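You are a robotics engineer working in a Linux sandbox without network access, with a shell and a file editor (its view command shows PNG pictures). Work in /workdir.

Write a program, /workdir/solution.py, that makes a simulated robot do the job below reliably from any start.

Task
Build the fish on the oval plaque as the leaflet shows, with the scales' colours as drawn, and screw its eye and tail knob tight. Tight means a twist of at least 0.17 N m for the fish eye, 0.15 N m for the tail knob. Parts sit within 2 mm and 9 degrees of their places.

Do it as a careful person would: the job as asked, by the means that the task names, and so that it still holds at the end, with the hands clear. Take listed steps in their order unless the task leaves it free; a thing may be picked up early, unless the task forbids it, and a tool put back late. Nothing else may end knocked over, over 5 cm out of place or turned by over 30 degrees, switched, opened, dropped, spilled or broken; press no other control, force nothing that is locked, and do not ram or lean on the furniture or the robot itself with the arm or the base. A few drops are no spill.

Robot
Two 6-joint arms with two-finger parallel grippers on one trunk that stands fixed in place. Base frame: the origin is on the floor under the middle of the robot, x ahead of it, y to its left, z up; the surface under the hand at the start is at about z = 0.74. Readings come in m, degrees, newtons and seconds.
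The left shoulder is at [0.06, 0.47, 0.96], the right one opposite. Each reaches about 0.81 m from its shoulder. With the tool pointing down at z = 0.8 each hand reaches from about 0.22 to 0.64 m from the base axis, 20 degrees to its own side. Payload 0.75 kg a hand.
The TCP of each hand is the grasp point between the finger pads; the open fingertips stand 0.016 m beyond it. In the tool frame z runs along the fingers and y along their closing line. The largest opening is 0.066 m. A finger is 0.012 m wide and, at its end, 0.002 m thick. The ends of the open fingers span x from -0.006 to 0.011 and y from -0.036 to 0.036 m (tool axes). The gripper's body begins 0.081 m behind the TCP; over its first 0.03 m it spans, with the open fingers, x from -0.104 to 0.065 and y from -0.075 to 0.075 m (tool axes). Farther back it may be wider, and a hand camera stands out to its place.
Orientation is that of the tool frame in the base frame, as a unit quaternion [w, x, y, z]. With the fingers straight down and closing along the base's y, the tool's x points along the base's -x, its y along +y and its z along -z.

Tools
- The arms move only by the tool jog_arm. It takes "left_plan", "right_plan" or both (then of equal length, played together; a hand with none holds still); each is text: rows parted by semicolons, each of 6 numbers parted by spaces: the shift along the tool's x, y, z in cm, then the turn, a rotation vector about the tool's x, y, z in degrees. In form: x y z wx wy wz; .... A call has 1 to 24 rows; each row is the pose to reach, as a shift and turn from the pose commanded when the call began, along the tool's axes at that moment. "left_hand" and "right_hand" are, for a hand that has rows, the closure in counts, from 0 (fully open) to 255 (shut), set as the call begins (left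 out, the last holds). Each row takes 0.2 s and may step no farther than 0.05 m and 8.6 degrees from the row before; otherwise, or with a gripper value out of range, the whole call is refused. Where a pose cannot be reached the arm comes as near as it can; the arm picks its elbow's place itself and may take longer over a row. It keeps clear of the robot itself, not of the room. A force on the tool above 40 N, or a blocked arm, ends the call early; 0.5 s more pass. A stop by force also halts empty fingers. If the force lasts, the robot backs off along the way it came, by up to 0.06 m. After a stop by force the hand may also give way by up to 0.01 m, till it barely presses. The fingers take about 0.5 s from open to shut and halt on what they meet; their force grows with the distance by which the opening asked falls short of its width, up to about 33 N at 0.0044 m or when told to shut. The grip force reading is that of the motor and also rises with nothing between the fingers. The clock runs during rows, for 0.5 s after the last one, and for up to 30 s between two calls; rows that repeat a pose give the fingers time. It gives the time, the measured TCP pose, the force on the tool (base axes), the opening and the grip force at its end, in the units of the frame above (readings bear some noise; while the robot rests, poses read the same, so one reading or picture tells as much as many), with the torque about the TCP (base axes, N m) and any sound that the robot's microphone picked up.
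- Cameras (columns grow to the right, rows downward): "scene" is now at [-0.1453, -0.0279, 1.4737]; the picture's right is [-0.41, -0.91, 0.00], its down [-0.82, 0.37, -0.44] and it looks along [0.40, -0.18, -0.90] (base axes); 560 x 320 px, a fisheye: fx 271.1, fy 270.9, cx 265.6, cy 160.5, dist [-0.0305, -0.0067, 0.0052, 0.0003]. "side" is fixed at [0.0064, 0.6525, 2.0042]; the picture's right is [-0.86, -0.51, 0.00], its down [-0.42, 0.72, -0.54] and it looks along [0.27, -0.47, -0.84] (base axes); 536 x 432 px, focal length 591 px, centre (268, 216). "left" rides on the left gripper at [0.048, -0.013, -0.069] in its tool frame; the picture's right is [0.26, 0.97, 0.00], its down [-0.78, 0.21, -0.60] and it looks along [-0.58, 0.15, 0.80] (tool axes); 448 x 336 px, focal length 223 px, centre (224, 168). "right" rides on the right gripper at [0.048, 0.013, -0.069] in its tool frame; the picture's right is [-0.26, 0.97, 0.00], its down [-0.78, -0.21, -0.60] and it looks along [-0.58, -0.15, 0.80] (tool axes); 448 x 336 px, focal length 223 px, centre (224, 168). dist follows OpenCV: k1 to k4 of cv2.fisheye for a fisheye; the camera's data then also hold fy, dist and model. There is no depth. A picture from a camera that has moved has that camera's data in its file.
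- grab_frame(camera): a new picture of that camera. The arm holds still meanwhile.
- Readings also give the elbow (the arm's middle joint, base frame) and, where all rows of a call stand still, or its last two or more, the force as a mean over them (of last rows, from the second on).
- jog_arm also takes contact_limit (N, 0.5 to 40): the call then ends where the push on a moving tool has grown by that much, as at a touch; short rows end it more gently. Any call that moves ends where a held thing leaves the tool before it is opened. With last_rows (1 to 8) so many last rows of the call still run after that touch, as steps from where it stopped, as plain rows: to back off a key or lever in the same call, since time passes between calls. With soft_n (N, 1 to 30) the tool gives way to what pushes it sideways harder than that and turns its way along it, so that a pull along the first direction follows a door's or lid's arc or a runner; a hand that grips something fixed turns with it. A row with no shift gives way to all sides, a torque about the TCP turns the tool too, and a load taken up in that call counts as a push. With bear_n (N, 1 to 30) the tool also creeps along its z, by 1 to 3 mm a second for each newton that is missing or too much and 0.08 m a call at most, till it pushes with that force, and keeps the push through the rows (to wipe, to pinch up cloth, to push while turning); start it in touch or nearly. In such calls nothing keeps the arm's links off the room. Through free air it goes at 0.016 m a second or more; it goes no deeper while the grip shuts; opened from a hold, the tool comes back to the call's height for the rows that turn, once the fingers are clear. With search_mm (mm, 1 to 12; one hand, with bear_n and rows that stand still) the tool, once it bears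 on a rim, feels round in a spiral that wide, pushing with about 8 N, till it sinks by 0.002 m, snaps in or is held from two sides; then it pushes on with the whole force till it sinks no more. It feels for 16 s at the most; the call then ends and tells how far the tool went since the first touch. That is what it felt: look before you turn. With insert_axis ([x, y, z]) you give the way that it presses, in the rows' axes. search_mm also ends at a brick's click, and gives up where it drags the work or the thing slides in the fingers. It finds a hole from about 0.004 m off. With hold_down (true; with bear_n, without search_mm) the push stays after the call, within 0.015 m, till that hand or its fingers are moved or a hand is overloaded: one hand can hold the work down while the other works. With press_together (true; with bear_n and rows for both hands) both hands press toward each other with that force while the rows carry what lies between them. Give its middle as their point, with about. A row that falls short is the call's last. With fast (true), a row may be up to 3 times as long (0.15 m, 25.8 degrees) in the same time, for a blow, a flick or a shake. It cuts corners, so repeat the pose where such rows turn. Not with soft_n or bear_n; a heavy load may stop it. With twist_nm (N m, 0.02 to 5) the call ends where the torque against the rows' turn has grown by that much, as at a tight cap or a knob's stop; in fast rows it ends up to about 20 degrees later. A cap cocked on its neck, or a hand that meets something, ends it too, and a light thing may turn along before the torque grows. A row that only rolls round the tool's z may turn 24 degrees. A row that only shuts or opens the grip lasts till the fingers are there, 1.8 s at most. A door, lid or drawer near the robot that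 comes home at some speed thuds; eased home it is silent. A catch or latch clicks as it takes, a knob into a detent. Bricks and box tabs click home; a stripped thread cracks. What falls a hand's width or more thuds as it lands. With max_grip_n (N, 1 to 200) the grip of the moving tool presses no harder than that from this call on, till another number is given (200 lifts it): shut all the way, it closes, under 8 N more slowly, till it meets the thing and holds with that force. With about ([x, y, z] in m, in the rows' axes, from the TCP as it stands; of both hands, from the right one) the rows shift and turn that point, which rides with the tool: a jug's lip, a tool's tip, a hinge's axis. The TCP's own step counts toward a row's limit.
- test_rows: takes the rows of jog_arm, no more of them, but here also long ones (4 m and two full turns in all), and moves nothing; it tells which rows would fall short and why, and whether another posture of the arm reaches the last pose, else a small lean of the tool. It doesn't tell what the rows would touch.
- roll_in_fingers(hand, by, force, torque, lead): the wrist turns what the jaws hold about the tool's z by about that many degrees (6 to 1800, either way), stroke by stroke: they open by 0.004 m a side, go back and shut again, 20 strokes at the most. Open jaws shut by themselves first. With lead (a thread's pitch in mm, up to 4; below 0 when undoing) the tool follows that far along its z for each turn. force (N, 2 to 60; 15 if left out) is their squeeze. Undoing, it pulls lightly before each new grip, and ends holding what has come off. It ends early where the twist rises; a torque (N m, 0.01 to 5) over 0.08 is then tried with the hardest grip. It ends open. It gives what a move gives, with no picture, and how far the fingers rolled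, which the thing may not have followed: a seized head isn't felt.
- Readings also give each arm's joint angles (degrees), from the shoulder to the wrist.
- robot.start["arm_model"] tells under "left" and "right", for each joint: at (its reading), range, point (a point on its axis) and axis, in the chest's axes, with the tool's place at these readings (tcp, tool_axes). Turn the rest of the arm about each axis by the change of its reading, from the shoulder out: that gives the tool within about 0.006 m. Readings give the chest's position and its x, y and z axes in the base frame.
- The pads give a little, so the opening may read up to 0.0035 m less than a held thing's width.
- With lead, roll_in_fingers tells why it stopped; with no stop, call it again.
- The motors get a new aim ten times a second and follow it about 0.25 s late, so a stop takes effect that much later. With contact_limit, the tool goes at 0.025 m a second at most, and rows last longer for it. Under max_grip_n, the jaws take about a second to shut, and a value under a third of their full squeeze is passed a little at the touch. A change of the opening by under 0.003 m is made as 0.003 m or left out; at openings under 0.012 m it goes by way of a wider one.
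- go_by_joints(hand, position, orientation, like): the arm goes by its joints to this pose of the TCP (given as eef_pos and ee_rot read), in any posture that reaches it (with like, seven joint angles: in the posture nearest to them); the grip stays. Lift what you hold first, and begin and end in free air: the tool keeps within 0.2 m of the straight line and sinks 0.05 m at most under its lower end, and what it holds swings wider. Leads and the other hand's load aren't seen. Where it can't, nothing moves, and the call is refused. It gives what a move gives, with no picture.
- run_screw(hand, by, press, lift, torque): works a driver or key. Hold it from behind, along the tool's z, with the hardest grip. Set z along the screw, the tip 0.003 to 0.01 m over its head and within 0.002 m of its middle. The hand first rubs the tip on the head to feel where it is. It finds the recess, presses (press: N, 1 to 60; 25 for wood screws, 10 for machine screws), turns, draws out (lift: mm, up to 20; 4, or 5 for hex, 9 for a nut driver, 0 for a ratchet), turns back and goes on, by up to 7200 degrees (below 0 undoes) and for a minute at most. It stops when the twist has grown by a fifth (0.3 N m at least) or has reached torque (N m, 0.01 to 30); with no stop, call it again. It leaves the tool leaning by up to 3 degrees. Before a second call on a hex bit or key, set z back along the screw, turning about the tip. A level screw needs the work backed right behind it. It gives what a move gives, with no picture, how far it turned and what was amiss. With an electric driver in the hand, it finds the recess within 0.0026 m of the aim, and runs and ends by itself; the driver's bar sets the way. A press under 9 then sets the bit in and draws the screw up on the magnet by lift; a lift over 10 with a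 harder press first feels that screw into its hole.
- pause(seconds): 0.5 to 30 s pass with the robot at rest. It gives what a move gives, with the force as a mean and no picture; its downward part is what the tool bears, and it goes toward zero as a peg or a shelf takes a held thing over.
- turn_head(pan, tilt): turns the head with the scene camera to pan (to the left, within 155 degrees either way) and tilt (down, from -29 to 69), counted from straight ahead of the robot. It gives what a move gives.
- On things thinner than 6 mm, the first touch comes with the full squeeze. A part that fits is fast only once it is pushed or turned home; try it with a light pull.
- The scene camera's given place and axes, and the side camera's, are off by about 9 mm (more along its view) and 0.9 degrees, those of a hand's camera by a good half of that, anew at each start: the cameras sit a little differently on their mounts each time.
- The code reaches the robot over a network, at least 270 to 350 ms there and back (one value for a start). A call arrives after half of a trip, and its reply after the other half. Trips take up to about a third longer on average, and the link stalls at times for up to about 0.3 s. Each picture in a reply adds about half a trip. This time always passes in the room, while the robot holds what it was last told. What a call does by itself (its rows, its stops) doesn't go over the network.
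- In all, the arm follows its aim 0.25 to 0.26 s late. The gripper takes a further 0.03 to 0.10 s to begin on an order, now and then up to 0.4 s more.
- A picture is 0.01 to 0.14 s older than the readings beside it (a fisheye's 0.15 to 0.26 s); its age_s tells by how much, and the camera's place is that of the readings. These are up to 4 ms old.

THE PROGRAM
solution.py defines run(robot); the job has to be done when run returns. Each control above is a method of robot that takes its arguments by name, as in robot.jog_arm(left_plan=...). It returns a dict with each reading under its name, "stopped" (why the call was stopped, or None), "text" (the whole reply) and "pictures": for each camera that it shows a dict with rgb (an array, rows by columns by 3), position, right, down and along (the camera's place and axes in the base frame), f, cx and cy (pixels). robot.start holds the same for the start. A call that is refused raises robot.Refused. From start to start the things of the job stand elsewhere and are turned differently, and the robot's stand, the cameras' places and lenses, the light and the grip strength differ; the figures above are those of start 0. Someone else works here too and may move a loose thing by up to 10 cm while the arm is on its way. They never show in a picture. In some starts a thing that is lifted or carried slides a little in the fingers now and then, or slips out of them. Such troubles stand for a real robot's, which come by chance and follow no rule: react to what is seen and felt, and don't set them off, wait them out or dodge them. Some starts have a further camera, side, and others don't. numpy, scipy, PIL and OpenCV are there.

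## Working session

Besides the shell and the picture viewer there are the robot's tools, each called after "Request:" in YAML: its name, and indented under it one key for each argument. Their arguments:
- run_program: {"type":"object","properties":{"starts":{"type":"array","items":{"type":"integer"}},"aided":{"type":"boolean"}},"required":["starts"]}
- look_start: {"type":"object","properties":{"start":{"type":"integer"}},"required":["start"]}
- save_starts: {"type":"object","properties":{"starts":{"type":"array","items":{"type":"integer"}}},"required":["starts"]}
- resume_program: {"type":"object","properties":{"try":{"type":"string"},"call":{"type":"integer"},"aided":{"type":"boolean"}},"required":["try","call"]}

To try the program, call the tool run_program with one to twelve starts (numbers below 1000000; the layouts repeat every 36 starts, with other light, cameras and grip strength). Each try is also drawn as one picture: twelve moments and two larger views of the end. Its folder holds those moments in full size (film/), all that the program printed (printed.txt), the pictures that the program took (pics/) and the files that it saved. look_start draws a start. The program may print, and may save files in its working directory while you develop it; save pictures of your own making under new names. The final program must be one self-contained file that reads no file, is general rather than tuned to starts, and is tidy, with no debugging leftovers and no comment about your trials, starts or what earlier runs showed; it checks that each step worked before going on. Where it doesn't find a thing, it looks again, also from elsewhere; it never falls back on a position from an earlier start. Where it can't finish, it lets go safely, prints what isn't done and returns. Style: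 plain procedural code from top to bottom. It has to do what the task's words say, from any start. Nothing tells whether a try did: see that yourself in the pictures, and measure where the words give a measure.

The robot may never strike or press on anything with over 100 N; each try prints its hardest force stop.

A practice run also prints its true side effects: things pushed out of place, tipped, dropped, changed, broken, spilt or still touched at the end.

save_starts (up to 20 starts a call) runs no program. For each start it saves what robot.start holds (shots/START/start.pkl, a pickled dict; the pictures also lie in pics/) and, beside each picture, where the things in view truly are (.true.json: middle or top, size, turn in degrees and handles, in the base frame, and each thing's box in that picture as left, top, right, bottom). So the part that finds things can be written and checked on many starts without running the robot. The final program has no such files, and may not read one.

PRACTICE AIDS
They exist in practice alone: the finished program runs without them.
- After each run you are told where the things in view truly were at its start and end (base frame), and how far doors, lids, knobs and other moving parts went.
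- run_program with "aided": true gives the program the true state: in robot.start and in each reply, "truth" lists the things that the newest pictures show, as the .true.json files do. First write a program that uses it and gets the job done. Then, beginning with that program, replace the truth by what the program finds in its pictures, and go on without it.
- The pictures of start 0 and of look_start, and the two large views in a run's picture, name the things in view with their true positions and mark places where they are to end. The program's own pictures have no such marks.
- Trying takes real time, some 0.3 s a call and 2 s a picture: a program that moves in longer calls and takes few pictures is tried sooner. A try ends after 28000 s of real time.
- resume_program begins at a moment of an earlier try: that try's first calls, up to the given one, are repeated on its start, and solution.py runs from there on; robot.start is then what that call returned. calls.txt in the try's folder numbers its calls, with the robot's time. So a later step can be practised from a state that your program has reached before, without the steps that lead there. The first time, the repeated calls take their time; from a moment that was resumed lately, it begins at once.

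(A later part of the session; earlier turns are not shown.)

```bash
cd /workdir && cat src/55_survey.py src/60_plan.py
```

```text
# ---------------------------------------------------------------- keeping track of things

LOOSE_KINDS = [SCALE, FIN, TAIL, HEAD, KNOB, EYE]
STATIONS = {"right": [(0.35, -0.12), (0.36, -0.42), (0.35, -0.72)], "left": [(0.35, 0.06), (0.36, 0.28)]}


def new_job(robot):
    """parts are the loose parts that are known; fitted are those on the plaque, in their order."""
    job = Record(robot=robot, reading=robot.start, known=new_filter(), arms={}, plaque=None, parts=[], fitted=[],
                 table=np.zeros(GRID.shape[:2], bool), paper=np.zeros(GRID.shape[:2], bool),
                 leaflet=np.full(len(GRID_Y), np.inf))
    for hand in HANDS:
        tool = forward(hand, read_joints(robot.start, hand))
        mount = inv(tool) @ stated_camera(robot.start["pictures"][hand])
        job.arms[hand] = Record(hand=hand, command=tool, stated_mount=mount, mount=mount, wood=None, load=None, held=None)
    return job


def new_thing(job, kind, colour, T):
    thing = Record(kind=kind, colour=colour, T=flat(T), slots=None, sightings=0)
    loosen(job.known, thing, 0.03, 15)
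    return thing


def flat(T):
    return pose(rot_z(yaw_of(T)), [T[0, 3], T[1, 3], TABLE_Z])


def name_of(thing):
    return f"{thing.colour} scale" if thing.kind is SCALE else thing.kind.name


def without(things, thing):
    return [other for other in things if other is not thing]


def silhouettes(job, view):
    """The pixels of each fitted part, and those that neither the fingers nor the hand's load hide."""
    plaque, arm = inv(camera_pose(job.known, view)) @ job.plaque.T, job.arms[view.hand]
    free = view.free
    if arm.load is not None:
        free = free & ~grow(paint(view, arm.load.kind.shape, inv(arm.mount) @ arm.held), 6)
    return [paint(view, part.kind.shape, plaque @ part.seat) > 0 for part in job.fitted], free


def union(masks, like):
    return np.any([np.zeros_like(like)] + masks, axis=0)


def track_plaque(job, view, start=None):
    """Refines the plaque's pose, and with it the arm's; False if the view doesn't confirm it."""
    expected = expect(job.known, view, job.plaque)
    masks, free = silhouettes(job, view)
    fit = fit_shape(view, PLAQUE.shape, expected.T, expected.spread, [(4, 1.2), (2, 1.2), (1, 1)], start,
                    free & ~grow(union(masks, free), 5))
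    if not fit or fit.score < 0.5 or fit.strain > 40:
        return False
    absorb(job.known, [job.plaque] + job.parts, expected, fit)
    return True


def track_work(job, view):
    """Refines the plaque's pose by its own marks and by the fitted parts that show best."""
    confirmed = track_plaque(job, view)
    masks, free = silhouettes(job, view)
    shown = [free & ~grow(union(masks[i + 1:], free), 4) & (grow(mask, 3) | ~union(masks[:i], free))
             for i, mask in enumerate(masks)]
    merits = [(mask & clear).sum() ** 0.5 * (mask & clear).sum() / (mask.sum() + 1) for mask, clear in zip(masks, shown)]
    for i in np.argsort(merits)[::-1][:2]:
        part = job.fitted[i]
        expected = expect(job.known, view, job.plaque, part.seat, variances(0.5 * MM, 2, 0.8 * MM, 1))
        fit = merits[i] > 15 and fit_shape(view, part.kind.shape, expected.T, expected.spread,
                                           levels_for(view, part.kind, expected.T), free=shown[i])
        if fit and fit.score > 0.55 and fit.strain < 20:
            absorb(job.known, [job.plaque] + job.parts, expected, fit)
            confirmed = True
    return confirmed


def track_part(job, view, part, start=None):
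    """Refines a loose part's pose; False if the view doesn't confirm it."""
    expected = expect(job.known, view, part)
    fit = fit_shape(view, part.kind.shape, expected.T, expected.spread,
                    levels_for(view, part.kind, expected.T, start is None), start)
    if not fit or fit.score < LEAST_SCORES[part.kind.name, part.colour] - 0.1 or fit.strain > 30:
        return False
    fit.information /= 4
    absorb(job.known, [job.plaque] + job.parts, expected, fit)
    return True


def same_part(job, view, part, fit):
    if part.kind is not fit.kind or part.colour != fit.colour:
        return False
    expected = expect(job.known, view, part)
    return norm(gap(expected.T, fit.T)[:2]) < min(0.045, 0.018 + 3 * np.sqrt(expected.spread[:2, :2].trace()))


def lies_within(part, other):
    spot = apply(inv(other.T), part.T[:3, 3])[:2]
    return other.kind.area > part.kind.area and cv2.pointPolygonTest(other.kind.outline.astype(np.float32), spot, False) > 0


def take_stock(job, view, kinds=LOOSE_KINDS):
    """Enters the loose parts that a view shows, but none that is only a piece of a larger one."""
    camera, wood = camera_pose(job.known, view), job.arms[view.hand].wood
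    cells = sort_cells(view, camera, wood)
    for fit in sorted(find_parts(view, camera, cells, wood, kinds, footprint_map([job.plaque])), key=lambda f: -f.score):
        part = next((part for part in job.parts if same_part(job, view, part, fit)), None)
        if part is None:
            part = new_thing(job, fit.kind, fit.colour, camera_pose(job.known, view) @ fit.T)
            job.parts.append(part)
        part.sightings += track_part(job, view, part, fit.T)
    job.parts = [part for part in job.parts if part.sightings and not any(lies_within(part, p) for p in job.parts)]


# ---------------------------------------------------------------- surveying the table

def sweep(job, arm, aside=0.0, heading=0):
    """Pictures of this arm's side of the table."""
    views = []
    for i, (x, y) in enumerate(STATIONS[arm.hand]):
        for ahead, pitch in ((-0.05, -22), (0.03, -6), (0.1, 10))[::-1 if i % 2 else 1]:
            if swing(job, arm, pose(tool_axes(heading, pitch), [x + ahead, y + aside, 1.02])):
                views.append(look(job, arm))
    swing(job, arm, PARKS[arm.hand])
    return views


def chart(job, views):
    """Marks where these views show bare table and where paper."""
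    for view in views:
        cells = sort_cells(view, camera_pose(job.known, view), job.arms[view.hand].wood)
        job.table |= opened(closed(cells.table, 2), 4)
        job.paper |= cells.paper & ~grow(footprint_map([job.plaque] + job.parts), 8)


def locate_plaque(job, views):
    """Finds the plaque in one of the views and measures it, and the right arm, from all round."""
    arm = job.arms["right"]
    for view in views:
        camera = camera_pose(job.known, view)
        fit = find_plaque(view, camera, sort_cells(view, camera, arm.wood))
        if fit:
            break
    else:
        return False
    job.plaque = job.plaque or new_thing(job, PLAQUE, "brown", camera @ fit.T)
    job.plaque.T = flat(camera @ fit.T)
    loosen(job.known, job.plaque, 0.03, 10, tilt=0.1)
    enter_view(job.known, view)
    track_plaque(job, view, fit.T)
    middle, heading = apply(job.plaque.T, [0, 0, 0.02]), yaw_of(job.plaque.T) + 180
    for turn, pitch, distance in ((-130, 0, 0.22), (-70, -10, 0.25), (60, 0, 0.22), (0, -15, 0.24), (0, 0, 0.19)):
        if swing(job, arm, reading_for(job.known, "right", aimed_at(arm, middle, tool_axes(heading + turn, pitch), distance))):
            job.known.P[ARM_SLOTS["right"][:6], ARM_SLOTS["right"][:6]] += 0.1 ** 2
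            track_plaque(job, look(job, arm))
    return True


def survey(job):
    """Measures both cameras' mounts and finds plaque, leaflet and parts; False without the plaque."""
    for hand in sorted(HANDS, key=lambda h: -abs(job.arms[h].command[1, 3])):
        swing(job, job.arms[hand], at_height(PARKS[hand], 1.0))
    views = {}
    for hand, arm in job.arms.items():
        if opening(job, arm) < OPEN - 2 * MM:
            set_fingers(job, arm, OPEN)
        views[hand] = sweep(job, arm)
        arm.mount = fit_mount(views[hand], arm.stated_mount)
        for view in views[hand]:
            view.mount, view.free = arm.mount, ~finger_mask(view, arm.mount)
        arm.wood = table_hue([from_above(view, camera_pose(job.known, view)) for view in views[hand]])
    if not (locate_plaque(job, views["right"]) or locate_plaque(job, sweep(job, job.arms["right"], 0.12, 20))):
        return False
    for view in views["right"] + views["left"]:
        enter_view(job.known, view)
        take_stock(job, view)
    chart(job, views["right"] + views["left"])
    job.leaflet = leaflet_front(job)
    job.table = closed(job.table | grow(footprint_map([job.plaque] + job.parts), 6), 6)
    job.spot_efforts = spot_efforts(job)
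    return True


# ---------------------------------------------------------------- choosing hand, grasp and relay spot

HEADINGS = np.arange(0, 360, 15)
PITCHES = np.array([-24, -12, 0, 8, 16, 24, 32, 40, 48])
GRASP_AXES = np.array([[tool_axes(heading, pitch) for pitch in PITCHES] for heading in HEADINGS])
PAD_X, TIP_Z = 3.4 * MM, 16.1 * MM
SPOTS = GRID[25:-60:10, 50:-50:10].reshape(-1, 3).astype(float) * [1, 1, 0] + [0, 0, TABLE_Z]
RELAY_COST = 4


def leaflet_front(job):
    """For each column of the table's grid, the x at which the leaflet's foot stands."""
    front = np.full(len(GRID_Y), 9.0)
    for blob in blobs(closed(job.paper & (GRID[..., 0] > 0.5) & ~opened(job.table, 6), 3), 0.004, 1):
        np.minimum.at(front, blob[:, 1], GRID_X[blob[:, 0]])
    return minimum_filter1d(median_filter(front, 21), 15)


def grasp_poses(kind):
    """The tool's pose in a part's frame for each heading and pitch."""
    pad = [0 if kind in (KNOB, EYE) else PAD_X, 0, TIP_Z]
    grasps = np.tile(np.eye(4), GRASP_AXES.shape[:2] + (1, 1))
    grasps[..., :3, :3] = GRASP_AXES
    grasps[..., :3, 3] = -GRASP_AXES @ pad
    grasps[..., 2, 3] += kind.tip_height + 4 * MM * np.abs(np.sin(PITCHES * DEG))
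    return grasps


def effort(job, hand, tools):
    """How awkward each tool pose is for an arm; infinite where it can't or mustn't go."""
    q = inverse(hand, tools)
    room = clearance(job, np.swapaxes(tools[..., :3, :3] @ HAND_POINTS.T + tools[..., :3, 3:], -1, -2)).min(-1)
    margins = [(q[..., 2] - 33) / 25, (172 - q[..., 2]) / 8, (120 - np.abs(q[..., 3])) / 70, (q[..., 4] - 12) / 15,
               (118 - q[..., 4]) / 10, (163 - np.abs(q[..., 5])) / 20, (room - 0.006) / 0.025]
    cost = sum(np.where(m < 0, np.inf, 3 * np.clip(1 - m, 0, 1) ** 2) for m in margins)
    return cost + np.arccos(np.clip(-tools[..., 2, 2], -1, 1)) / (25 * DEG)


def spot_efforts(job):
    """For each hand, the effort of each grasp at each spot of the table."""
    tools = np.tile(grasp_poses(SCALE), (len(SPOTS), 1, 1, 1, 1))
    tools[..., :3, 3] += SPOTS[:, None, None]
    return {hand: np.array([effort(job, hand, part) for part in tools], np.float32) for hand in HANDS}


def room_at_spots(job, part):
    """How much bare table there would be round the part at each spot."""
    bare = job.table & ~footprint_map([job.plaque] + without(job.parts, part))
    column, row = cells_of(SPOTS).T
    return cv2.distanceTransform(np.pad(bare, 1).astype(np.uint8), cv2.DIST_L2, 5)[row + 1, column + 1] * CELL \
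        - max(part.kind.shape.radius, 0.025)


def fitting_efforts(job, part, seat):
    """The effort of setting the part on its seat with each grasp."""
    cost = effort(job, "right", job.plaque.T @ seat @ grasp_poses(part.kind)) + np.abs(PITCHES) / 12
    if part.kind in (KNOB, EYE):
        return np.where(PITCHES == 0, cost.min(0, keepdims=True), np.inf) + 0 * HEADINGS[:, None]
    trailing = {"scale": 180, "fin": 0, "tail": 180, "head": 0}[part.kind.name]
    return cost + 1.5 * (1 - np.cos((HEADINGS - trailing) * DEG))[:, None]


def plan_move(job, part, seat):
    """The next move of a part toward its seat: hand, grasp and, if it has to be set down on the way, where."""
    room = room_at_spots(job, part)
    usable = np.flatnonzero(room > 0.008)
    goal = (job.plaque.T @ seat)[:3, 3]
    detour = norm(SPOTS[usable] - part.T[:3, 3]) + norm(SPOTS[usable] - goal)
    stop = RELAY_COST + 2 * detour + 2 * np.clip(1 - room[usable] / 0.03, 0, 1)
    onward = {"left": np.full(GRASP_AXES.shape[:2], np.inf), "right": fitting_efforts(job, part, seat)}
    relays = {hand: np.full(GRASP_AXES.shape[:2] + (2,), -1) for hand in HANDS}
    efforts = {hand: job.spot_efforts[hand][usable] for hand in HANDS}
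    for _ in range(3 if len(usable) else 0):
        for turn in range(len(HEADINGS)):
            there = {hand: np.roll(efforts[hand], -turn, 1) for hand in HANDS}
            rest = stop + np.min([(there[hand] + onward[hand]).min((1, 2)) for hand in HANDS], 0)
            for hand in HANDS:
                total = there[hand] + rest[:, None, None]
                better = total.min(0) < onward[hand]
                onward[hand] = np.minimum(onward[hand], total.min(0))
                relays[hand][better] = np.c_[usable[total.argmin(0)[better]], np.full(better.sum(), turn)]
    grasps, plans = grasp_poses(part.kind), []
    for hand in HANDS:
        total = effort(job, hand, part.T @ grasps) + onward[hand]
        best = np.unravel_index(total.argmin(), total.shape)
        spot, turn = relays[hand][best]
        plans.append(Record(cost=total[best], arm=job.arms[hand], grasp=grasps[best],
                            relay=pose(rot_z(HEADINGS[turn]), SPOTS[spot]) if spot >= 0 else None))
    return min(plans, key=lambda plan: plan.cost)
```

```bash
cd /workdir && cat src/70_handle.py src/80_task.py dev/x3.py dev/wrap.py
```

```text
# ---------------------------------------------------------------- picking a part up and setting it down

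def sight(job, arm, part, doubt):
    """Measures a loose part from close by, or one like it if it has been moved; False if none shows."""
    view = look(job, arm)
    loosen(job.known, part, doubt, 8, 2 * MM, 1)
    if track_part(job, view, part):
        return True
    camera = camera_pose(job.known, view)
    skip = footprint_map([job.plaque] + without(job.parts, part))
    fits = find_parts(view, camera, sort_cells(view, camera, arm.wood), arm.wood, [part.kind], skip)
    fits = [fit for fit in fits if fit.colour == part.colour]
    if not fits:
        return False
    fit = min(fits, key=lambda fit: norm((camera @ fit.T - part.T)[:3, 3]))
    part.T = flat(camera @ fit.T)
    loosen(job.known, part, 0.01, 8, 3 * MM, 1)
    return track_part(job, view, part, fit.T)


def holds(job, arm):
    return arm.load is not None and abs(opening(job, arm) - arm.load.kind.grip_width) < 3.5 * MM


def measure_load(job, arm, view):
    """Finds how the part sits in the fingers; False if the picture doesn't tell."""
    kind = arm.load.kind
    carry = carried_to(inv(shift(*apply(arm.held, [0, 0, kind.tip_height + 4 * MM]))) @ arm.held)
    spread = carry @ np.diag(np.array([1.5 * MM, 0.5 * MM, 1.5 * MM, 1.5 * DEG, 4 * DEG, 4 * DEG]) ** 2) @ carry.T
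    fit = fit_shape(view, kind.shape, inv(arm.mount) @ arm.held, spread, [(4, 1.2), (2, 1.2), (1, 1)])
    if not fit or fit.score < 0.45:
        return False
    arm.held = arm.mount @ fit.T
    return True


def pick(job, plan, part):
    """Grips and lifts a part; False if it isn't where it was or doesn't stay in the fingers."""
    arm, planned = plan.arm, part.T
    travel(job, arm, raised(part.T @ plan.grasp, 0.04), OPEN)
    for doubt, height in ((0.008, 0.016), (0.003, 0), (0.002, None)):
        if not sight(job, arm, part, doubt):
            dbg('NOT SEEN')
            if height != 0.016: continue
            job.parts = without(job.parts, part)
            return False
        moved = gap(planned, part.T)
        dbg('sighted', moved * U, 'tool off', gap(part.T @ plan.grasp, tool_pose(job, arm)) * U)
        if norm(moved[:3]) > 0.02 or norm(moved[3:]) > 15 * DEG:
            return False
        if height is not None:
            steer(job, arm, raised(part.T @ plan.grasp, height), part.kind.grip_width + 0.024)
    arm.load, arm.held = part, inv(tool_pose(job, arm)) @ part.T
    arm.held = shift(0, -apply(arm.held, [0, 0, part.kind.tip_height + 4 * MM])[1], 0) @ arm.held
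    set_fingers(job, arm, 0)
    dbg('grip', opening(job, arm))
    if holds(job, arm):
        rise(job, arm)
    return holds(job, arm)


def release(job, arm):
    """Opens the fingers a little and draws them off the part."""
    part, arm.load = arm.load, None
    part.T = tool_pose(job, arm) @ arm.held
    set_fingers(job, arm, part.kind.grip_width + 0.011)
    T = tool_pose(job, arm)
    follow(job, arm, [raised(T, height) for height in (0.004, 0.012, 0.024)])
    follow(job, arm, [raised(T, 0.04)] * 2, OPEN)


def set_down(job, arm, spot):
    """Sets the part that is held on a spot of the table."""
    part = arm.load
    travel(job, arm, raised(spot, 0.03) @ inv(arm.held))
    if not holds(job, arm):
        return
    measure_load(job, arm, look(job, arm))
    steer(job, arm, raised(spot, -1.5 * MM) @ inv(arm.held), stride=0.004)
    dbg('set down', gap(spot, tool_pose(job, arm) @ arm.held) * U, job.reading[arm.hand + '_wrist_force'])
    release(job, arm)
    part.T = flat(part.T)
    sight(job, arm, part, 0.004)


# ---------------------------------------------------------------- fitting a part to the plaque

def offset(job, arm, step):
    """How far the held part is from its seat, in the seat's axes."""
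    return gap(job.plaque.T @ step.seat, tool_pose(job, arm) @ arm.held)


def over_seat(job, arm, step, height):
    return job.plaque.T @ raised(step.seat, height) @ inv(arm.held)


def take_aim(job, arm):
    view = look(job, arm)
    measure_load(job, arm, view)
    return track_work(job, view)


def line_up(job, arm, step):
    """Brings the held part just over its peg or stud."""
    travel(job, arm, over_seat(job, arm, step, step.entry + 0.02))
    jostle(job.known, job.plaque, 0.5 * MM, 0.2)
    for height in (0.011, 0.006, 0.003, 0.0015, None):
        if not holds(job, arm):
            return False
        seen = take_aim(job, arm)
        off = offset(job, arm, step)
        dbg('aim', seen, off * U, 'held', arm.held[:3, 3] * 1e3)
        if height is None or (off[2] < step.entry + 0.0075 and norm(off[:2]) < 1 * MM):
            return True
        steer(job, arm, over_seat(job, arm, step, step.entry + height), stride=0.004)


def insert(job, arm, step):
    steer(job, arm, over_seat(job, arm, step, step.entry - 0.005), stride=0.003)
    dbg('entering', offset(job, arm, step) * U, job.reading['right_wrist_force'])
    if offset(job, arm, step)[2] > step.entry - 0.0028:
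        jog(job, arm, [arm.command] * 4, bear_n=6, search_mm=4)
        dbg('SEARCHED', offset(job, arm, step) * U, job.reading['text'].split('head pan')[1])
    steer(job, arm, over_seat(job, arm, step, -0.0015), stride=0.003)
    dbg('home', offset(job, arm, step) * U, job.reading['right_wrist_force'])


def screw(job, arm, step):
    say = lambda tag: dbg(tag, offset(job, arm, step) * U, job.reading['right_wrist_force'], job.reading['right_ft_torque'], opening(job, arm), read_joints(job.reading, 'right')[5].round(), job.reading['text'].split('head pan')[1][20:], job.reading['text'].split('time:')[0])
    steer(job, arm, over_seat(job, arm, step, step.entry - 0.004), stride=0.002)
    say('on stud'); look(job, arm)
    for i in range(4):
        ask(job, "roll_in_fingers", hand=arm.hand, by=360 if i == 0 else 1440, force=15, torque=0.25, lead=1.5)
        arm.command = read_pose(job, arm)
        say('rolled'); look(job, arm)


def is_seated(job, arm, step, part):
    view = look(job, arm)
    jostle(job.known, job.plaque, 1 * MM, 0.4)
    arm.load, arm.held = part, inv(tool_pose(job, arm)) @ job.plaque.T @ step.seat
    track_work(job, view)
    arm.load = None
    expected = expect(job.known, view, job.plaque, step.seat, variances(2 * MM, 5, 2 * MM, 3))
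    fit = fit_shape(view, part.kind.shape, expected.T, expected.spread, levels_for(view, part.kind, expected.T))
    dbg('RESULT', name_of(part), fit and fit.x * U, fit and fit.score, truth_of(job, part))
    part.seat = step.seat @ pose(rot([0, 0, fit.x[5]]))
    return True


# ---------------------------------------------------------------- the job

def leaflet_steps():
    """Each part's seat on the plaque, and how far above it the part meets its peg or stud."""
    rows = [(FIN, "brass", x, y, PLAQUE_TOP, turn, PEG_TOP) for x, y, turn in FIN_PEGS]
    rows += [(TAIL, "brass", *TAIL_STUD[:2], PLAQUE_TOP, 0, TAIL_STUD[2])]
    rows += [(SCALE, colour, x - SOCKET_X, y, PLAQUE_TOP, 0, PEG_TOP) for x, y, colour in SCALE_PEGS]
    rows += [(HEAD, "brass", *HEAD_STUD[:2], PLAQUE_TOP, 0, HEAD_STUD[2]),
             (KNOB, "red", *TAIL_STUD[:2], PLAQUE_TOP + TAIL.height / MM, 0, TAIL_STUD[2]),
             (EYE, "white", *HEAD_STUD[:2], PLAQUE_TOP + HEAD.height / MM, 0, HEAD_STUD[2])]
    return [Record(kind=kind, colour=colour, seat=pose(rot_z(turn), np.array([x, y, z]) * MM), entry=(top - z) * MM)
            for kind, colour, x, y, z, turn, top in rows]


def do_step(job, step):
    for attempt in range(6):
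        parts = [part for part in job.parts if part.kind is step.kind and part.colour == step.colour]
        if not parts:
            return False
        part = min(parts, key=lambda part: norm(part.T[:3, 3] - SHOULDER["right"]))
        plan = plan_move(job, part, step.seat)
        dbg('=====', name_of(part), part.T[:2, 3], plan.arm.hand, '%.1f' % plan.cost, 'q', inverse(plan.arm.hand, part.T @ plan.grasp).round(), plan.relay is not None and plan.relay[:2, 3], 't', job.reading['time'])
        if not np.isfinite(plan.cost):
            return False
        arm = plan.arm
        make_room(job, arm, part.T, job.plaque.T @ step.seat if plan.relay is None else plan.relay)
        if pick(job, plan, part):
            if plan.relay is not None:
                set_down(job, arm, plan.relay)
            else:
                if step.kind in (KNOB, EYE):
                    arm.held = arm.held @ pose(rot_z(yaw_of(plan.grasp @ pose(tool_axes(0)).T) - 90))
                if line_up(job, arm, step):
                    snapshot(job, 'lined_%d.pkl' % _N[0]) if step.kind in (KNOB, EYE, HEAD, TAIL) else 0
                    (screw if step.kind in (KNOB, EYE) else insert)(job, arm, step)
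                    release(job, arm)
                    if is_seated(job, arm, step, part):
                        job.parts = without(job.parts, part)
                        job.fitted.append(part)
                        return True
        if arm.load is not None:
            dbg('DROPPED')
            arm.load = None
            job.parts = without(job.parts, part)
        if not any(p is part for p in job.parts):
            rise(job, arm, TABLE_Z + 0.2); set_fingers(job, arm, OPEN)
            take_stock(job, look(job, arm))
    return False


def run(robot):
    job = new_job(robot)
    survey(job)
    snapshot(job, 'survey.pkl')
    dbg([(name_of(t), t.sightings) for t in job.parts])
    for step in leaflet_steps():
        if not do_step(job, step):
            print("not done:", name_of(step))
    for arm in job.arms.values():
        park(job, arm)
_steps = leaflet_steps
def leaflet_steps():
    s = _steps(); return s[:4] + s[-3:]

# ---- development logging
import pickle as _pk, time as _tm, traceback as _tb, copy as _cp
np.set_printoptions(suppress=True, linewidth=200, precision=2)
U = np.array([1e3, 1e3, 1e3, 1 / DEG, 1 / DEG, 1 / DEG])
_F = open('log.bin', 'wb'); _N = [0]; _TR = [None]; _D = open('dbg.txt', 'w')
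def dbg(*a): print(_N[0], *a, file=_D, flush=True)
def rec(**k): _pk.dump(dict(k, n=_N[0]), _F); _F.flush()
_ask = ask
def ask(job, control, **arguments):
    _N[0] += 1
    try: r = _ask(job, control, **arguments)
    except job.robot.Refused as e:
        dbg('REFUSED', control, e, arguments); raise
    if r.get('truth'): _TR[0] = r['truth']
    if r['stopped']: dbg('STOPPED', control, r['stopped'])
    rec(what='call', name=control, k=arguments, r={k: v for k, v in r.items() if k != 'pictures'}, before={h: a.command for h, a in job.arms.items()})
    return r
_look = look
def look(job, arm):
    v = _look(job, arm); v.n = _N[0]
    rec(what='view', view=dict(vars(v), rgb=v.rgb.astype('u1'), free=None), C=camera_pose(job.known, v))
    return v
_fit = fit_shape
def fit_shape(view, shape, T0, spread, levels, start=None, free=None):
    f = _fit(view, shape, T0, spread, levels, start, free)
    who = _tb.extract_stack(limit=2)[0].name
    if who not in ('find_parts', 'find_plaque'):
        name = [k.name for k in LOOSE_KINDS + [PLAQUE] if k.shape is shape]
        rec(what='fit', who=who, view=view.n, kind=name and name[0], T0=T0, spread=spread, fit=f and dict(vars(f)))
        dbg('  fit', who, view.n, name and name[0], f and '%.2f strain %.1f x %s' % (f.score, f.strain, f.x * U))
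    return f
def snapshot(job, name):
    _pk.dump(dict(known=job.known, arms=job.arms, table=job.table, paper=job.paper, leaflet=job.leaflet, plaque=job.plaque, parts=job.parts, fitted=job.fitted, n=_N[0]), open(name, 'wb'))
def truth_of(job, part, T=None):
    if not _TR[0]: return None
    T = part.T if T is None else T
    off = {'scale': -5.3, 'fin': -13.7, 'tail': 25, 'plaque': 12}.get(part.kind.name, 0)
    c = [t for t in _TR[0] if part.kind.name in t['name'] and (part.kind is not SCALE or part.colour in t['name'])]
    t = min(c, key=lambda t: norm(np.array(t['centre'][:2]) - T[:2, 3]), default=None)
    if t is None or norm(np.array(t['centre'][:2]) - T[:2, 3]) > .04: return None
    return (pose(rot_z(t['yaw']), t['centre'][:2] + [t['foot_top_z'][0]]) @ shift(off * MM, 0, 0))[:3, 3] * 1e3, t['yaw'], t['tilt'], t['foot_top_z']
_run = run
def run(robot):
    t = _tm.time()
    try: _run(robot)
    finally: print('real %.0f s, cpu %.0f s' % (_tm.time() - t, _tm.process_time()))
```

```bash
cd /workdir && ls runs dev v | head -150; cat dev/lib.py dev/v2.py dev/v3.py dev/ed.py dev/d.sh dev/c1.py; du -sh runs; df -h /workdir | tail -1
```

```text
dev:
ba.py
ba0.pkl
c1.py
d.sh
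d1.py
e1.py
e2.py
e3.py
e4.py
e5.py
ed.py
g.pkl
j1.py
j2.py
k.pkl
k1.py
lib.py
pobs.pkl
s1.py
s2.py
s3.py
s4.py
s5.py
s6.py
s7.py
s8.py
shapes.py
t1.py
t2.py
t3.py
t4.py
t5.py
t6.py
t7.py
t8.py
v1.py
v2.py
v3.py
wrap.py
x1.py
x2.py
x3.py
xlib.py

runs:
003_start5
004_start0
005_start0
006_start0
007_start0
007_start1
007_start6
008_start1
009_start11
009_start13
009_start21
009_start24
009_start26
009_start9
010_start1
010_start13
011_start1
012_start1
012_start13
012_start5
012_start9

v:
a.png
b.png
c.png
eye.png
fin.png
head.png
knob.png
scale.png
tail.png
import sys,os,glob,pickle,time,json; sys.path.insert(0,'/workdir')
os.environ['OMP_NUM_THREADS']='1'; os.environ['OPENBLAS_NUM_THREADS']='1'
for f in sorted(glob.glob('/workdir/src/*.py')): exec(compile(open(f).read(),f,'exec'))
from mont import mont
np.set_printoptions(suppress=True,linewidth=200,precision=2)
U=np.array([1e3,1e3,1e3,1/DEG,1/DEG,1/DEG])
def mkview(p): return Record(rgb=p['rgb'].astype('f4'),f=p['f'],centre=np.array([p['cx'],p['cy']])-.5,softness=.6,C=from_axes([p['right'],p['down'],p['along']],p['position']))
def show(view,shape,T,size=200):
    u=project(view,apply(T,shape.points)); c=(u.min(0)+u.max(0))/2; r=max((u.max(0)-u.min(0)).max()/2+8,10); r=min(r,260); z=size/(2*r); corner=c-r
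    im=cv2.warpAffine(view.rgb,np.array([[z,0,(.5-corner[0])*z-.5],[0,z,(.5-corner[1])*z-.5]]),(size,size),flags=cv2.INTER_CUBIC).clip(0,255).astype('u1')[...,::-1].copy()
    l=paint(view,shape,T,corner,(size,size),z); e=(l!=np.roll(l,1,0))|(l!=np.roll(l,1,1)); o=im.copy(); o[e]=o[e]*.4+np.array([255,0,255])*.6
    return np.vstack([im,o])
def load(run):
    L=pickle.load(open('/workdir/runs/'+run+'/log.pkl','rb')); out=[]
    for h in HANDS:
        p=L[0]['r']['pictures'][h]; X=inv(forward(h,read_joints(L[0]['r'],h)))@mkview(p).C; vs=[]
        for i,e in enumerate(L):
            if h in e['r'].get('pictures',{}):
                v=mkview(e['r']['pictures'][h]); v.width=e['last'][h+'_width']; v.tag=e['tag']; v.i=i; v.hand=h; v.q=inverse(h,v.C@inv(X)); v.truth=e['r'].get('truth'); v.run=run
                if e['last'][h+'_joint angles'][5]>0: vs.append(v)
        M=fit_mount([v for v in vs if v.width>.065],X)
        for v in vs: v.mount=M; v.free=~finger_mask(v,M); v.C=forward(h,v.q)@M
        out+=vs
    return out
KINDS={k.name:k for k in LOOSE_KINDS+[PLAQUE]}
def stream(run):
    f=open(glob.glob('/workdir/runs/'+run+'/log.bin')[0],'rb'); L=[]
    while 1:
        try: L.append(pickle.load(f))
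        except (EOFError,pickle.UnpicklingError): break
    V={}
    for e in L:
        if e['what']=='view':
            v=Record(**e['view']); v.rgb=v.rgb.astype('f4'); v.C=e['C']; v.free=~finger_mask(v,v.mount); V[v.n]=v
    return L,V
def bgr(v): return v.rgb.clip(0,255).astype('u1')[...,::-1].copy()
def overlay(v,shape,T,im=None,col=(255,0,255)):
    im=bgr(v) if im is None else im; l=paint(v,shape,T); e=(l!=np.roll(l,1,0))|(l!=np.roll(l,1,1)); im[e]=im[e]*.4+np.array(col)*.6; return im
# usage: v2.py out cols run:n,n,n ...   full views with fits overlaid (o suffix)
exec(open('/workdir/dev/lib.py').read())
ims=[];lab=[]
for a in sys.argv[3:]:
    run,ns=a.split(':'); L,V=stream(run)
    for n in ns.split(','):
        k=min(V,key=lambda i:abs(i-int(n.rstrip('o'))-.1)); v=V[k]; im=bgr(v)
        if n[-1]=='o':
            for e in L:
                if e['what']=='fit' and e['view']==k and e['fit'] and e['kind']: overlay(v,KINDS[e['kind']].shape,e['fit']['T'],im)
        ims.append(im); lab.append(run[4:]+' '+str(k))
mont(ims,int(sys.argv[2]),'/workdir/v/'+sys.argv[1]+'.png',1,lab)
# usage: v3.py out cols size run:n,n ...   zoomed part fits
exec(open('/workdir/dev/lib.py').read())
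ims=[];lab=[]
for a in sys.argv[4:]:
    run,ns=a.split(':'); L,V=stream(run)
    for n in ns.split(','):
        for e in L:
            if e['what']=='fit' and e['view']==int(n) and e['fit'] and e['kind'] and e['kind']!='plaque':
                ims.append(show(V[int(n)],KINDS[e['kind']].shape,e['fit']['T'],int(sys.argv[3]))); lab.append('%s %.2f'%(n,e['fit']['score']))
mont(ims,int(sys.argv[2]),'/workdir/v/'+sys.argv[1]+'.png',1,lab)
def sub(f,a,b,n=1):
    f='/workdir/'+f; s=open(f).read(); assert a in s,(f,a); assert n==0 or s.count(a)==1,('many',f,a); open(f,'w').write(s.replace(a,b))
def subdef(f,name,new):
    import re
    f='/workdir/'+f; s=open(f).read(); m=re.search(r'^def %s\(.*?(?=^\S|\Z)'%name,s[:],re.S|re.M)
    i=s.index('def %s('%name); m=re.search(r'\n\n\n(?=\S|\Z)|\Z',s[i:]); j=i+m.end()
    open(f,'w').write(s[:i]+(new.strip('\n')+'\n\n\n' if new.strip() else '')+s[j:])
#!/bin/bash
# d.sh run from to [pattern to drop]
awk -v a=$2 -v b=$3 '($1+0>=a && $1+0<=b)' /workdir/runs/$1/dbg.txt | grep -Ev "${4:-XXXX}" | sed -E 's/ +/ /g; s/\[ /[/g; s/ \]/]/g; s/array//g' | cut -c1-${W:-190}
exec(open('/workdir/dev/lib.py').read())
for run in sys.argv[2:]:
  L,V=stream(run); last=None
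  for e in L:
    if e['what']=='call' and 'time' in e['r']:
        if eval(sys.argv[1]):
            r=e['r']
            print(run[4:],e['n'],'%.1fs'%(r['time']-last['time']),'dp',(np.array(r['right_eef_pos'])-last['right_eef_pos'])*1e3,r['right_wrist_force'],[l for l in r['text'].split('\n') if not l.startswith(('left_','right_','chest','head p','time','stops so'))])
        last=e['r']
860M	runs
/dev/vda        252G  2.5G   79G   4% /
```

View /workdir/start0/pics/000_scene.png

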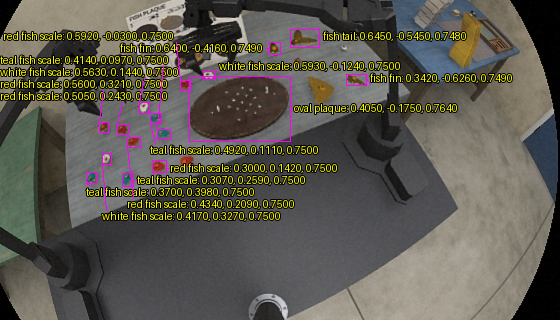

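```bash
cd /workdir && for r in 012_start1 012_start13 012_start5 012_start9; do echo == $r; ls runs/$r | tr '\n' ' '; grep ===== runs/$r/dbg.txt | sed -E 's/ +/ /g' | cut -c1-150; done
```

```text
== 012_start1
calls.txt dbg.txt film film.png lined_244.pkl log.bin pics printed.txt solution.py survey.pkl 44 ===== fin [ 0.39 -0.75] right 0.0 q [-40. 34. 101. 0. 45. -64.] False t 52.5
64 ===== fin [ 0.5 -0.74] right 0.0 q [-31. 47. 74. 0. 58. -72.] False t 99.0
87 ===== tail [ 0.53 -0.56] right 0.0 q [-11. 41. 87. -0. 53. 101.] False t 150.5
99 ===== tail [ 0.53 -0.56] right 0.0 q [-12. 41. 87. 0. 52. 101.] False t 174.3
109 ===== tail [ 0.53 -0.56] right 0.0 q [-11. 41. 86. 0. 52. 101.] False t 189.6
119 ===== tail [ 0.53 -0.56] right 0.0 q [-11. 41. 86. 0. 52. 101.] False t 204.8
129 ===== tail [ 0.53 -0.56] right 0.0 q [-11. 41. 86. 0. 52. 101.] False t 220.1
139 ===== tail [ 0.53 -0.56] right 0.0 q [-11. 41. 87. 0. 52. 101.] False t 235.6
149 ===== teal scale [0.46 0.02] right 4.7 q [ 56. 58. 54. -19. 50. -132.] False t 251.2
176 ===== head [ 0.35 -0.54] right 0.2 q [ -14. 17. 132. -0. 32. -138.] False t 316.2
187 ===== head [ 0.37 -0.54] right 0.4 q [ -13. 18. 129. -0. 32. -147.] False t 337.4
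197 ===== head [ 0.37 -0.54] right 0.2 q [-13. 19. 128. -0. 33. 141.] False t 352.2
208 ===== head [ 0.4 -0.57] right 0.2 q [-16. 23. 120. 0. 37. 138.] False t 375.2
218 ===== head [ 0.43 -0.59] right 0.2 q [-18. 27. 112. 0. 41. 134.] False t 390.6
228 ===== head [ 0.44 -0.59] right 0.2 q [-18. 28. 110. 0. 42. 133.] False t 405.5
250 ===== tail knob [ 0.24 -0.46] right 6.8 q [ 2. 8. 157. 0. 15. 160.] False t 439.9
260 ===== tail knob [ 0.23 -0.47] right 7.0 q [ 0. 7. 158. -0. 15. -161.] False t 457.1
272 ===== tail knob [ 0.24 -0.46] right 7.3 q [ -1. 19. 140. 3. 45. 3.] [ 0.31 -0.48] t 486.1
283 ===== tail knob [ 0.24 -0.47] right 6.9 q [ 0. 20. 139. -0. 45. -0.] [ 0.31 -0.48] t 510.3
293 ===== tail knob [ 0.24 -0.47] right 6.7 q [ 1. 8. 157. -0. 15. -163.] False t 529.9
304 ===== tail knob [ 0.24 -0.47] right 6.5 q [ 1. 8. 157. 0. 15. -162.] False t 554.0
314 ===== eye [ 0.22 -0.56] right 4.4 q [-29. 8. 157. 0. 15. 149.] False t 573.7
326 ===== eye [ 0.21 -0.56] right 5.5 q [-29. 8. 157. -0. 15. 153.] False t 602.6
336 ===== eye [ 0.21 -0.56] right 5.0 q [-29. 8. 157. -0. 15. 148.] False t 621.6
346 ===== eye [ 0.21 -0.56] right 7.5 q [-16. 18. 142. -16. 42. -13.] [ 0.33 -0.48] t 640.8
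357 ===== eye [ 0.21 -0.56] right 4.3 q [-29. 8. 157. -0. 15. 150.] False t 665.1
368 ===== eye [ 0.21 -0.56] right 7.5 q [-17. 18. 142. -16. 42. -13.] [ 0.33 -0.48] t 689.4
== 012_start13
calls.txt dbg.txt film film.png lined_113.pkl lined_177.pkl log.bin pics printed.txt solution.py survey.pkl 44 ===== fin [ 0.41 -0.68] right 0.0 q [ -31. 31. 107. -0. 42. -115.] False t 56.7
64 ===== fin [ 0.4 -0.79] right 0.0 q [-43. 39. 91. 0. 50. -85.] False t 105.7
70 ===== fin [ 0.4 -0.79] right 0.0 q [-43. 39. 91. 0. 50. -86.] False t 118.2
75 ===== fin [ 0.4 -0.79] right 0.0 q [-43. 39. 91. 0. 50. -86.] False t 126.5
80 ===== fin [ 0.4 -0.79] right 0.0 q [-43. 39. 91. 0. 50. -86.] False t 135.1
85 ===== fin [ 0.4 -0.79] right 0.0 q [-43. 39. 91. 0. 50. -86.] False t 144.0
90 ===== fin [ 0.4 -0.79] right 0.0 q [-43. 39. 91. 0. 50. -86.] False t 152.4
95 ===== tail [ 0.46 -0.55] right 0.0 q [ -10. 32. 106. 0. 43. -101.] False t 160.8
119 ===== teal scale [ 0.5 -0.03] right 3.9 q [ 47. 64. 41. -7. 65. -146.] False t 197.6
146 ===== head [ 0.29 -0.61] right 0.2 q [-31. 13. 139. 1. 28. 139.] False t 254.7
158 ===== tail knob [ 0.47 -0.65] right 0.0 q [-24. 37. 95. 0. 47. -24.] False t 281.9
191 ===== eye [ 0.21 -0.71] right 7.2 q [-49. 23. 128. -17. 42. 149.] [ 0.29 -0.6 ] t 358.3
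== 012_start5
calls.txt dbg.txt film film.png lined_117.pkl lined_202.pkl lined_235.pkl log.bin pics printed.txt solution.py survey.pkl 44 ===== fin [ 0.45 -0.6 ] right 0.3 q [-19. 31. 107. 0. 42. 146.] False t 54.6
70 ===== fin [ 0.6 -0.5] right 4.1 q [ -8. 40. 93. 26. 28. 129.] False t 115.4
98 ===== tail [ 0.44 -0.49] right 0.0 q [ -2. 27. 114. 0. 38. -95.] False t 183.0
123 ===== teal scale [0.46 0.09] left 4.8 q [-44. 54. 59. 0. 67. 92.] [0.29 0.02] t 222.8
130 ===== teal scale [0.46 0.09] left 4.8 q [-44. 54. 59. -0. 67. 92.] [0.29 0.02] t 239.1
146 ===== teal scale [0.29 0.02] right 0.1 q [65. 53. 61. -0. 68. 51.] False t 264.0
173 ===== tail knob [ 0.34 -0.57] right 0.0 q [-20. 19. 133. -0. 28. -17.] False t 323.9
184 ===== tail knob [ 0.34 -0.57] right 0.0 q [-20. 19. 133. 0. 28. -21.] False t 343.5
216 ===== eye [ 0.59 -0.59] right 0.0 q [-12. 52. 66. -0. 63. -6.] False t 405.9
== 012_start9
calls.txt dbg.txt film film.png lined_198.pkl lined_219.pkl lined_251.pkl log.bin pics printed.txt solution.py survey.pkl 44 ===== fin [ 0.24 -0.72] right 3.4 q [-55. 19. 131. 1. 30. 114.] False t 54.5
56 ===== fin [ 0.59 -0.77] right 3.0 q [-26. 59. 52. -13. 58. 49.] False t 96.1
81 ===== tail [ 0.52 -0.59] right 0.0 q [-15. 41. 87. 0. 52. 38.] False t 152.2
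91 ===== tail [ 0.52 -0.59] right 0.0 q [-15. 41. 86. 0. 53. 39.] False t 170.7
101 ===== tail [ 0.52 -0.59] right 0.0 q [-15. 42. 86. 0. 53. 38.] False t 186.5
111 ===== tail [ 0.53 -0.59] right 0.0 q [-15. 42. 85. 0. 53. 40.] False t 202.9
121 ===== tail [ 0.53 -0.59] right 0.0 q [-15. 42. 85. 0. 53. 40.] False t 219.0
131 ===== tail [ 0.53 -0.59] right 0.0 q [-15. 42. 85. 0. 53. 40.] False t 235.0
141 ===== teal scale [ 0.4 -0.07] right 0.0 q [ 50. 48. 71. -0. 61. -54.] False t 250.7
152 ===== teal scale [0.34 0.03] right 0.4 q [61. 59. 49. 0. 72. 57.] False t 269.7
178 ===== head [ 0.31 -0.57] right 0.0 q [-22. 14. 138. 0. 29. 44.] False t 320.0
205 ===== tail knob [ 0.43 -0.74] right 0.0 q [-36. 38. 93. 0. 48. -38.] False t 372.8
233 ===== eye [ 0.49 -0.72] right 0.0 q [-30. 45. 80. 0. 55. -29.] False t 437.5
```

```bash
cd /workdir && W=230 dev/d.sh 012_start9 205 270; python3 dev/v2.py a 3 012_start9:208,212,218,222,224,226,241,247,250,253,255,257
```

```text
205 fit track_plaque 205 plaque 0.85 strain 4.5 x [-0.03 -0.74 0.11 0.08 0.27 0.11]
205 fit is_seated 205 head 0.86 strain 1.9 x [-1.21 0.06 -2.36 0.96 0.78 0.04]
205 RESULT head [-1.21 0.06 -2.36 0.96 0.78 0.04] 0.863567146451846 None
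205 ===== tail knob [0.43 -0.74] right 0.0 q [-36. 38. 93. 0. 48. -38.] False t 372.8
207 fit track_part 207 tail knob 0.19 strain 0.5 x [-0.92 -1.47 1.47 0. -0.12 -0.12]
207 fit track_part 207 tail knob 0.70 strain 5.2 x [-0.58 0.08 4.17 -0.34 -1.97 -3.12]
207 sighted [-0.43 -1.38 3.7 -0.18 -1.63 -1.71] tool off [-5.02 0.9 -39.68 -0.34 1.14 -2.03]
209 fit track_part 209 tail knob 0.67 strain 1.6 x [-0.16 0.04 0.45 -0.04 -1.13 -5.28]
209 sighted [-0.97 -1.2 4. -0.14 -2.65 -6.94] tool off [-4.72 2.24 -17.22 -0.47 0.64 -5.15]
211 fit track_part 211 tail knob 0.60 strain 0.6 x [0.32 0.17 -1.11 -0.38 -0.12 -3.07]
211 sighted [-0.69 -1.07 3.05 -0.44 -2.73 -10.02] tool off [-1.88 0.35 -2.67 -0.61 -0.08 -3.29]
212 grip 0.0194
215 fit measure_load 215 tail knob 0.03 strain 0.7 x [-0.02 0.84 0.54 2.64 0.2 0.04]
215 fit track_plaque 215 plaque 0.84 strain 5.4 x [-0.88 1.94 0.1 0.6 0.45 0.01]
215 fit track_work 215 scale 0.89 strain 0.4 x [0.14 -0.08 -0.3 -0.4 -0.28 -0.1]
215 fit track_work 215 head 0.83 strain 8.3 x [-0.56 -0.51 -1.98 -0.47 0.28 -1.51]
215 aim True [-0.03 1.4 32.82 0.27 -0.25 0.42] held [1.93 -0.08 22.26]
217 fit measure_load 217 tail knob 0.06 strain 0.2 x [-0.08 -0.02 0.32 1.54 0.09 0.02]
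217 fit track_plaque 217 plaque 0.84 strain 3.5 x [0.29 0.33 0.4 0.16 0.1 0.14]
217 fit track_work 217 scale 0.87 strain 1.3 x [-0.25 -0.3 0.63 -0.35 0.07 -0.12]
217 fit track_work 217 head 0.83 strain 4.0 x [-0.25 -0.2 -1.45 -0.1 -0.51 -1.26]
217 aim True [-1.18 2.45 22.77 0.32 -0.16 -0.09] held [1.93 -0.08 22.26]
219 fit measure_load 219 tail knob 0.07 strain 0.2 x [-0.09 -0.34 0.43 -0.21 -0.15 -0.22]
219 fit track_plaque 219 plaque 0.85 strain 1.3 x [-0.34 0.25 -0.04 0.17 0.06 0.04]
219 fit track_work 219 scale 0.87 strain 0.7 x [-0.28 -0.22 0.3 -0.3 -0.08 -0.06]
219 fit track_work 219 head 0.85 strain 3.3 x [-0.16 -0.1 -1.15 0.26 -1.05 -0.44]
219 aim True [0.12 0.97 17.65 0.21 -0.23 -0.1] held [1.93 -0.08 22.26]
220 on stud [-0.46 2.33 11.28 0.52 0.19 0.22] [-0.4, -0.4, 12.8] [-0.26, 0.21, 0.07] 0.0194 35.0 
222 STOPPED roll_in_fingers the grip shut on nothing
222 rolled [0.66 -0.78 7.26 -0.78 0.76 -89.75] [-2.3, -2.1, 2.5] [-0.02, 0.03, -0.03] 0.0 125.0 
224 STOPPED roll_in_fingers the jaws are shut, and hold nothing
224 rolled [0.55 -0.68 7.16 -0.78 0.78 -89.75] [-1.6, -1.1, 0.8] [-0.02, 0.05, -0.04] 0.0 125.0 
226 STOPPED roll_in_fingers the jaws are shut, and hold nothing
226 rolled [0.44 -0.59 7.06 -0.78 0.77 -89.75] [-2.0, -1.8, 2.2] [-0.04, 0.03, -0.02] 0.0 125.0 
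228 STOPPED roll_in_fingers the jaws are shut, and hold nothing
228 rolled [0.43 -0.49 6.96 -0.78 0.78 -89.76] [-1.7, -1.8, 1.4] [0.01, 0.07, 0.02] 0.0 125.0 
233 fit track_plaque 233 plaque 0.86 strain 3.2 x [-1.2 2.53 0.17 0.57 0.35 -0.06]
233 fit track_work 233 head 0.51 strain 0.6 x [-0.26 0.05 -0.37 0.02 -0.38 -0.48]
233 fit track_work 233 scale 0.21 strain 0.5 x [-0.1 -0.16 -0.23 -0.05 -0.43 0.61]
233 fit is_seated 233 tail knob 0.01 strain 0.0 x [0.16 -0.15 0.18 0.02 0.09 -0.03]
233 RESULT tail knob [0.16 -0.15 0.18 0.02 0.09 -0.03] 0.006608716444979845 None
233 ===== eye [0.49 -0.72] right 0.0 q [-30. 45. 80. 0. 55. -29.] False t 437.5
235 fit track_part 235 eye 0.87 strain 2.8 x [-0.92 -1.53 3.23 -0.51 0.53 3.64]
235 sighted [-0.96 -1.12 2.55 -0.42 0.53 3.6] tool off [-1.43 1.25 -35.99 -0.96 -0.96 3.55]
237 fit track_part 237 eye 0.82 strain 1.9 x [-0.84 -0.19 0.62 -0.74 1.13 2.83]
237 sighted [-1.31 -1.13 3.11 -1.11 1.52 6.36] tool off [-1.93 1.15 -15.77 -0.95 -1.77 2.51]
239 fit track_part 239 eye 0.77 strain 3.9 x [-0.33 -0.63 -0.1 -1.51 1.25 4.74]
239 sighted [-1.31 -1.34 3.03 -2.49 2.63 11.] tool off [-2.27 1.33 0.48 -1.91 -2.1 4.97]
240 grip 0.0224
243 fit measure_load 243 eye 0.56 strain 0.6 x [0.02 -0.31 0.17 1.04 -0.57 2.51]
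243 fit track_plaque 243 plaque 0.57 strain 2.9 x [-1.82 2.63 0.17 0.25 0.13 -0.08]
243 fit track_work 243 head 0.90 strain 15.9 x [-0.88 0.41 -3.32 0.51 0.2 -0.12]
243 fit track_work 243 fin 0.17 strain 0.1 x [0.09 0. 0.13 0.09 0.19 0.21]
243 aim True [-1.68 0.07 30.13 1.73 -0.02 2.5] held [3.11 -0.31 18.78]
245 fit measure_load 245 eye 0.60 strain 0.2 x [0.15 0.16 0.04 0.75 -0.6 0.82]
245 fit track_plaque 245 plaque 0.87 strain 3.0 x [0.05 0.38 0.1 0.33 -0.13 0.13]
245 fit track_work 245 head 0.91 strain 13.5 x [-0.77 -0.06 -2.77 0.24 0.28 -0.22]
245 fit track_work 245 fin 0.20 strain 1.1 x [0.22 -0.4 0.48 0.26 0.2 0.23]
245 aim True [-3.55 3.61 19.75 1.35 0.16 0.61] held [2.93 -0.43 18.74]
247 fit measure_load 247 eye 0.61 strain 0.3 x [0.22 0.21 -0.43 -0.13 -0.42 -0.18]
247 fit track_plaque 247 plaque 0.87 strain 2.4 x [0.14 0.11 0.28 0.15 -0.12 0.06]
247 fit track_work 247 head 0.91 strain 12.5 x [-0.65 -0.06 -2.71 0.22 0.15 -0.29]
247 fit track_work 247 fin 0.06 strain 0.0 x [0.04 -0.09 0.01 0.06 0.03 0.17]
247 aim True [-2.23 2.49 13.98 0.25 -0.03 -0.05] held [2.69 -0.64 19.16]
249 fit measure_load 249 eye 0.57 strain 1.2 x [0.09 -1.1 0.69 -2.31 -0.58 0.85]
249 fit track_plaque 249 plaque 0.85 strain 2.5 x [-0.27 0.3 0.28 0.15 -0.09 -0.]
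249 fit track_work 249 head 0.91 strain 13.6 x [-0.68 -0.13 -2.82 0.01 -0.01 -0.26]
249 fit track_work 249 fin 0.02 strain 0.0 x [-0.04 -0.01 -0.13 0.01 -0.04 0.02]
249 aim True [-0.51 1.77 11.43 -1.78 -0.03 0.83] held [3.76 -0.84 18.45]
251 fit measure_load 251 eye 0.44 strain 4.2 x [0.03 -2.19 1.26 -5.06 -0.67 0.73]
251 fit track_plaque 251 plaque 0.86 strain 0.4 x [-0. 0.08 0.08 0.06 -0.05 0.05]
251 fit track_work 251 head 0.91 strain 13.5 x [-0.69 0.01 -2.78 0.09 0.41 -0.27]
251 fit track_work 251 fin 0.05 strain 0.0 x [0.01 -0.09 0. 0.05 0.08 -0.08]
251 aim True [-0.9 4.48 12.42 0.94 0.49 0.08] held [3.76 -0.84 18.45]
252 on stud [-2.57 6.15 9.18 1.75 0.55 -0.38] [2.0, -1.4, 13.9] [-0.01, 0.34, 0.01] 0.0224 12.0 
254 STOPPED roll_in_fingers the grip shut on nothing
254 rolled [-1.65 3.65 3.66 3.27 -1.69 39.] [-2.1, -0.7, 2.6] [0.06, -0.01, -0.07] 0.0054 -28.0 
256 STOPPED roll_in_fingers it turns too hard, or the strokes slip, at about 0.21 N m
256 rolled [-5.03 4.87 -1.79 -6.02 4.75 -87.43] [-1.1, -0.7, 0.0] [0.08, -0.19, -0.06] 0.0659 100.0 
258 rolled [3.72 4.77 -8.1 -6.91 4.15 -87.98] [3.8, 0.0, -2.1] [-0.11, 0.2, 0.09] 0.0659 98.0 
260 STOPPED roll_in_fingers the twist at the wrist rose to the torque asked for
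260 rolled [-4.75 3.74 -9.07 -4.38 2.38 -58.46] [0.3, -0.2, 1.1] [0.04, 0.2, -0.09] 0.0651 72.0 
265 fit track_plaque 265 plaque 0.17 strain 1.3 x [-0.85 0.83 0.1 0.23 0.19 0.1]
265 fit track_work 265 head 0.89 strain 17.2 x [-1.78 5.67 -2.7 1.22 0.34 1.46]
265 fit is_seated 265 eye 0.02 strain 0.0 x [0.23 -0.38 0.02 0.16 0.03 -0.02]
265 RESULT eye [0.23 -0.38 0.02 0.16 0.03 -0.02] 0.01502193148201958 None
```

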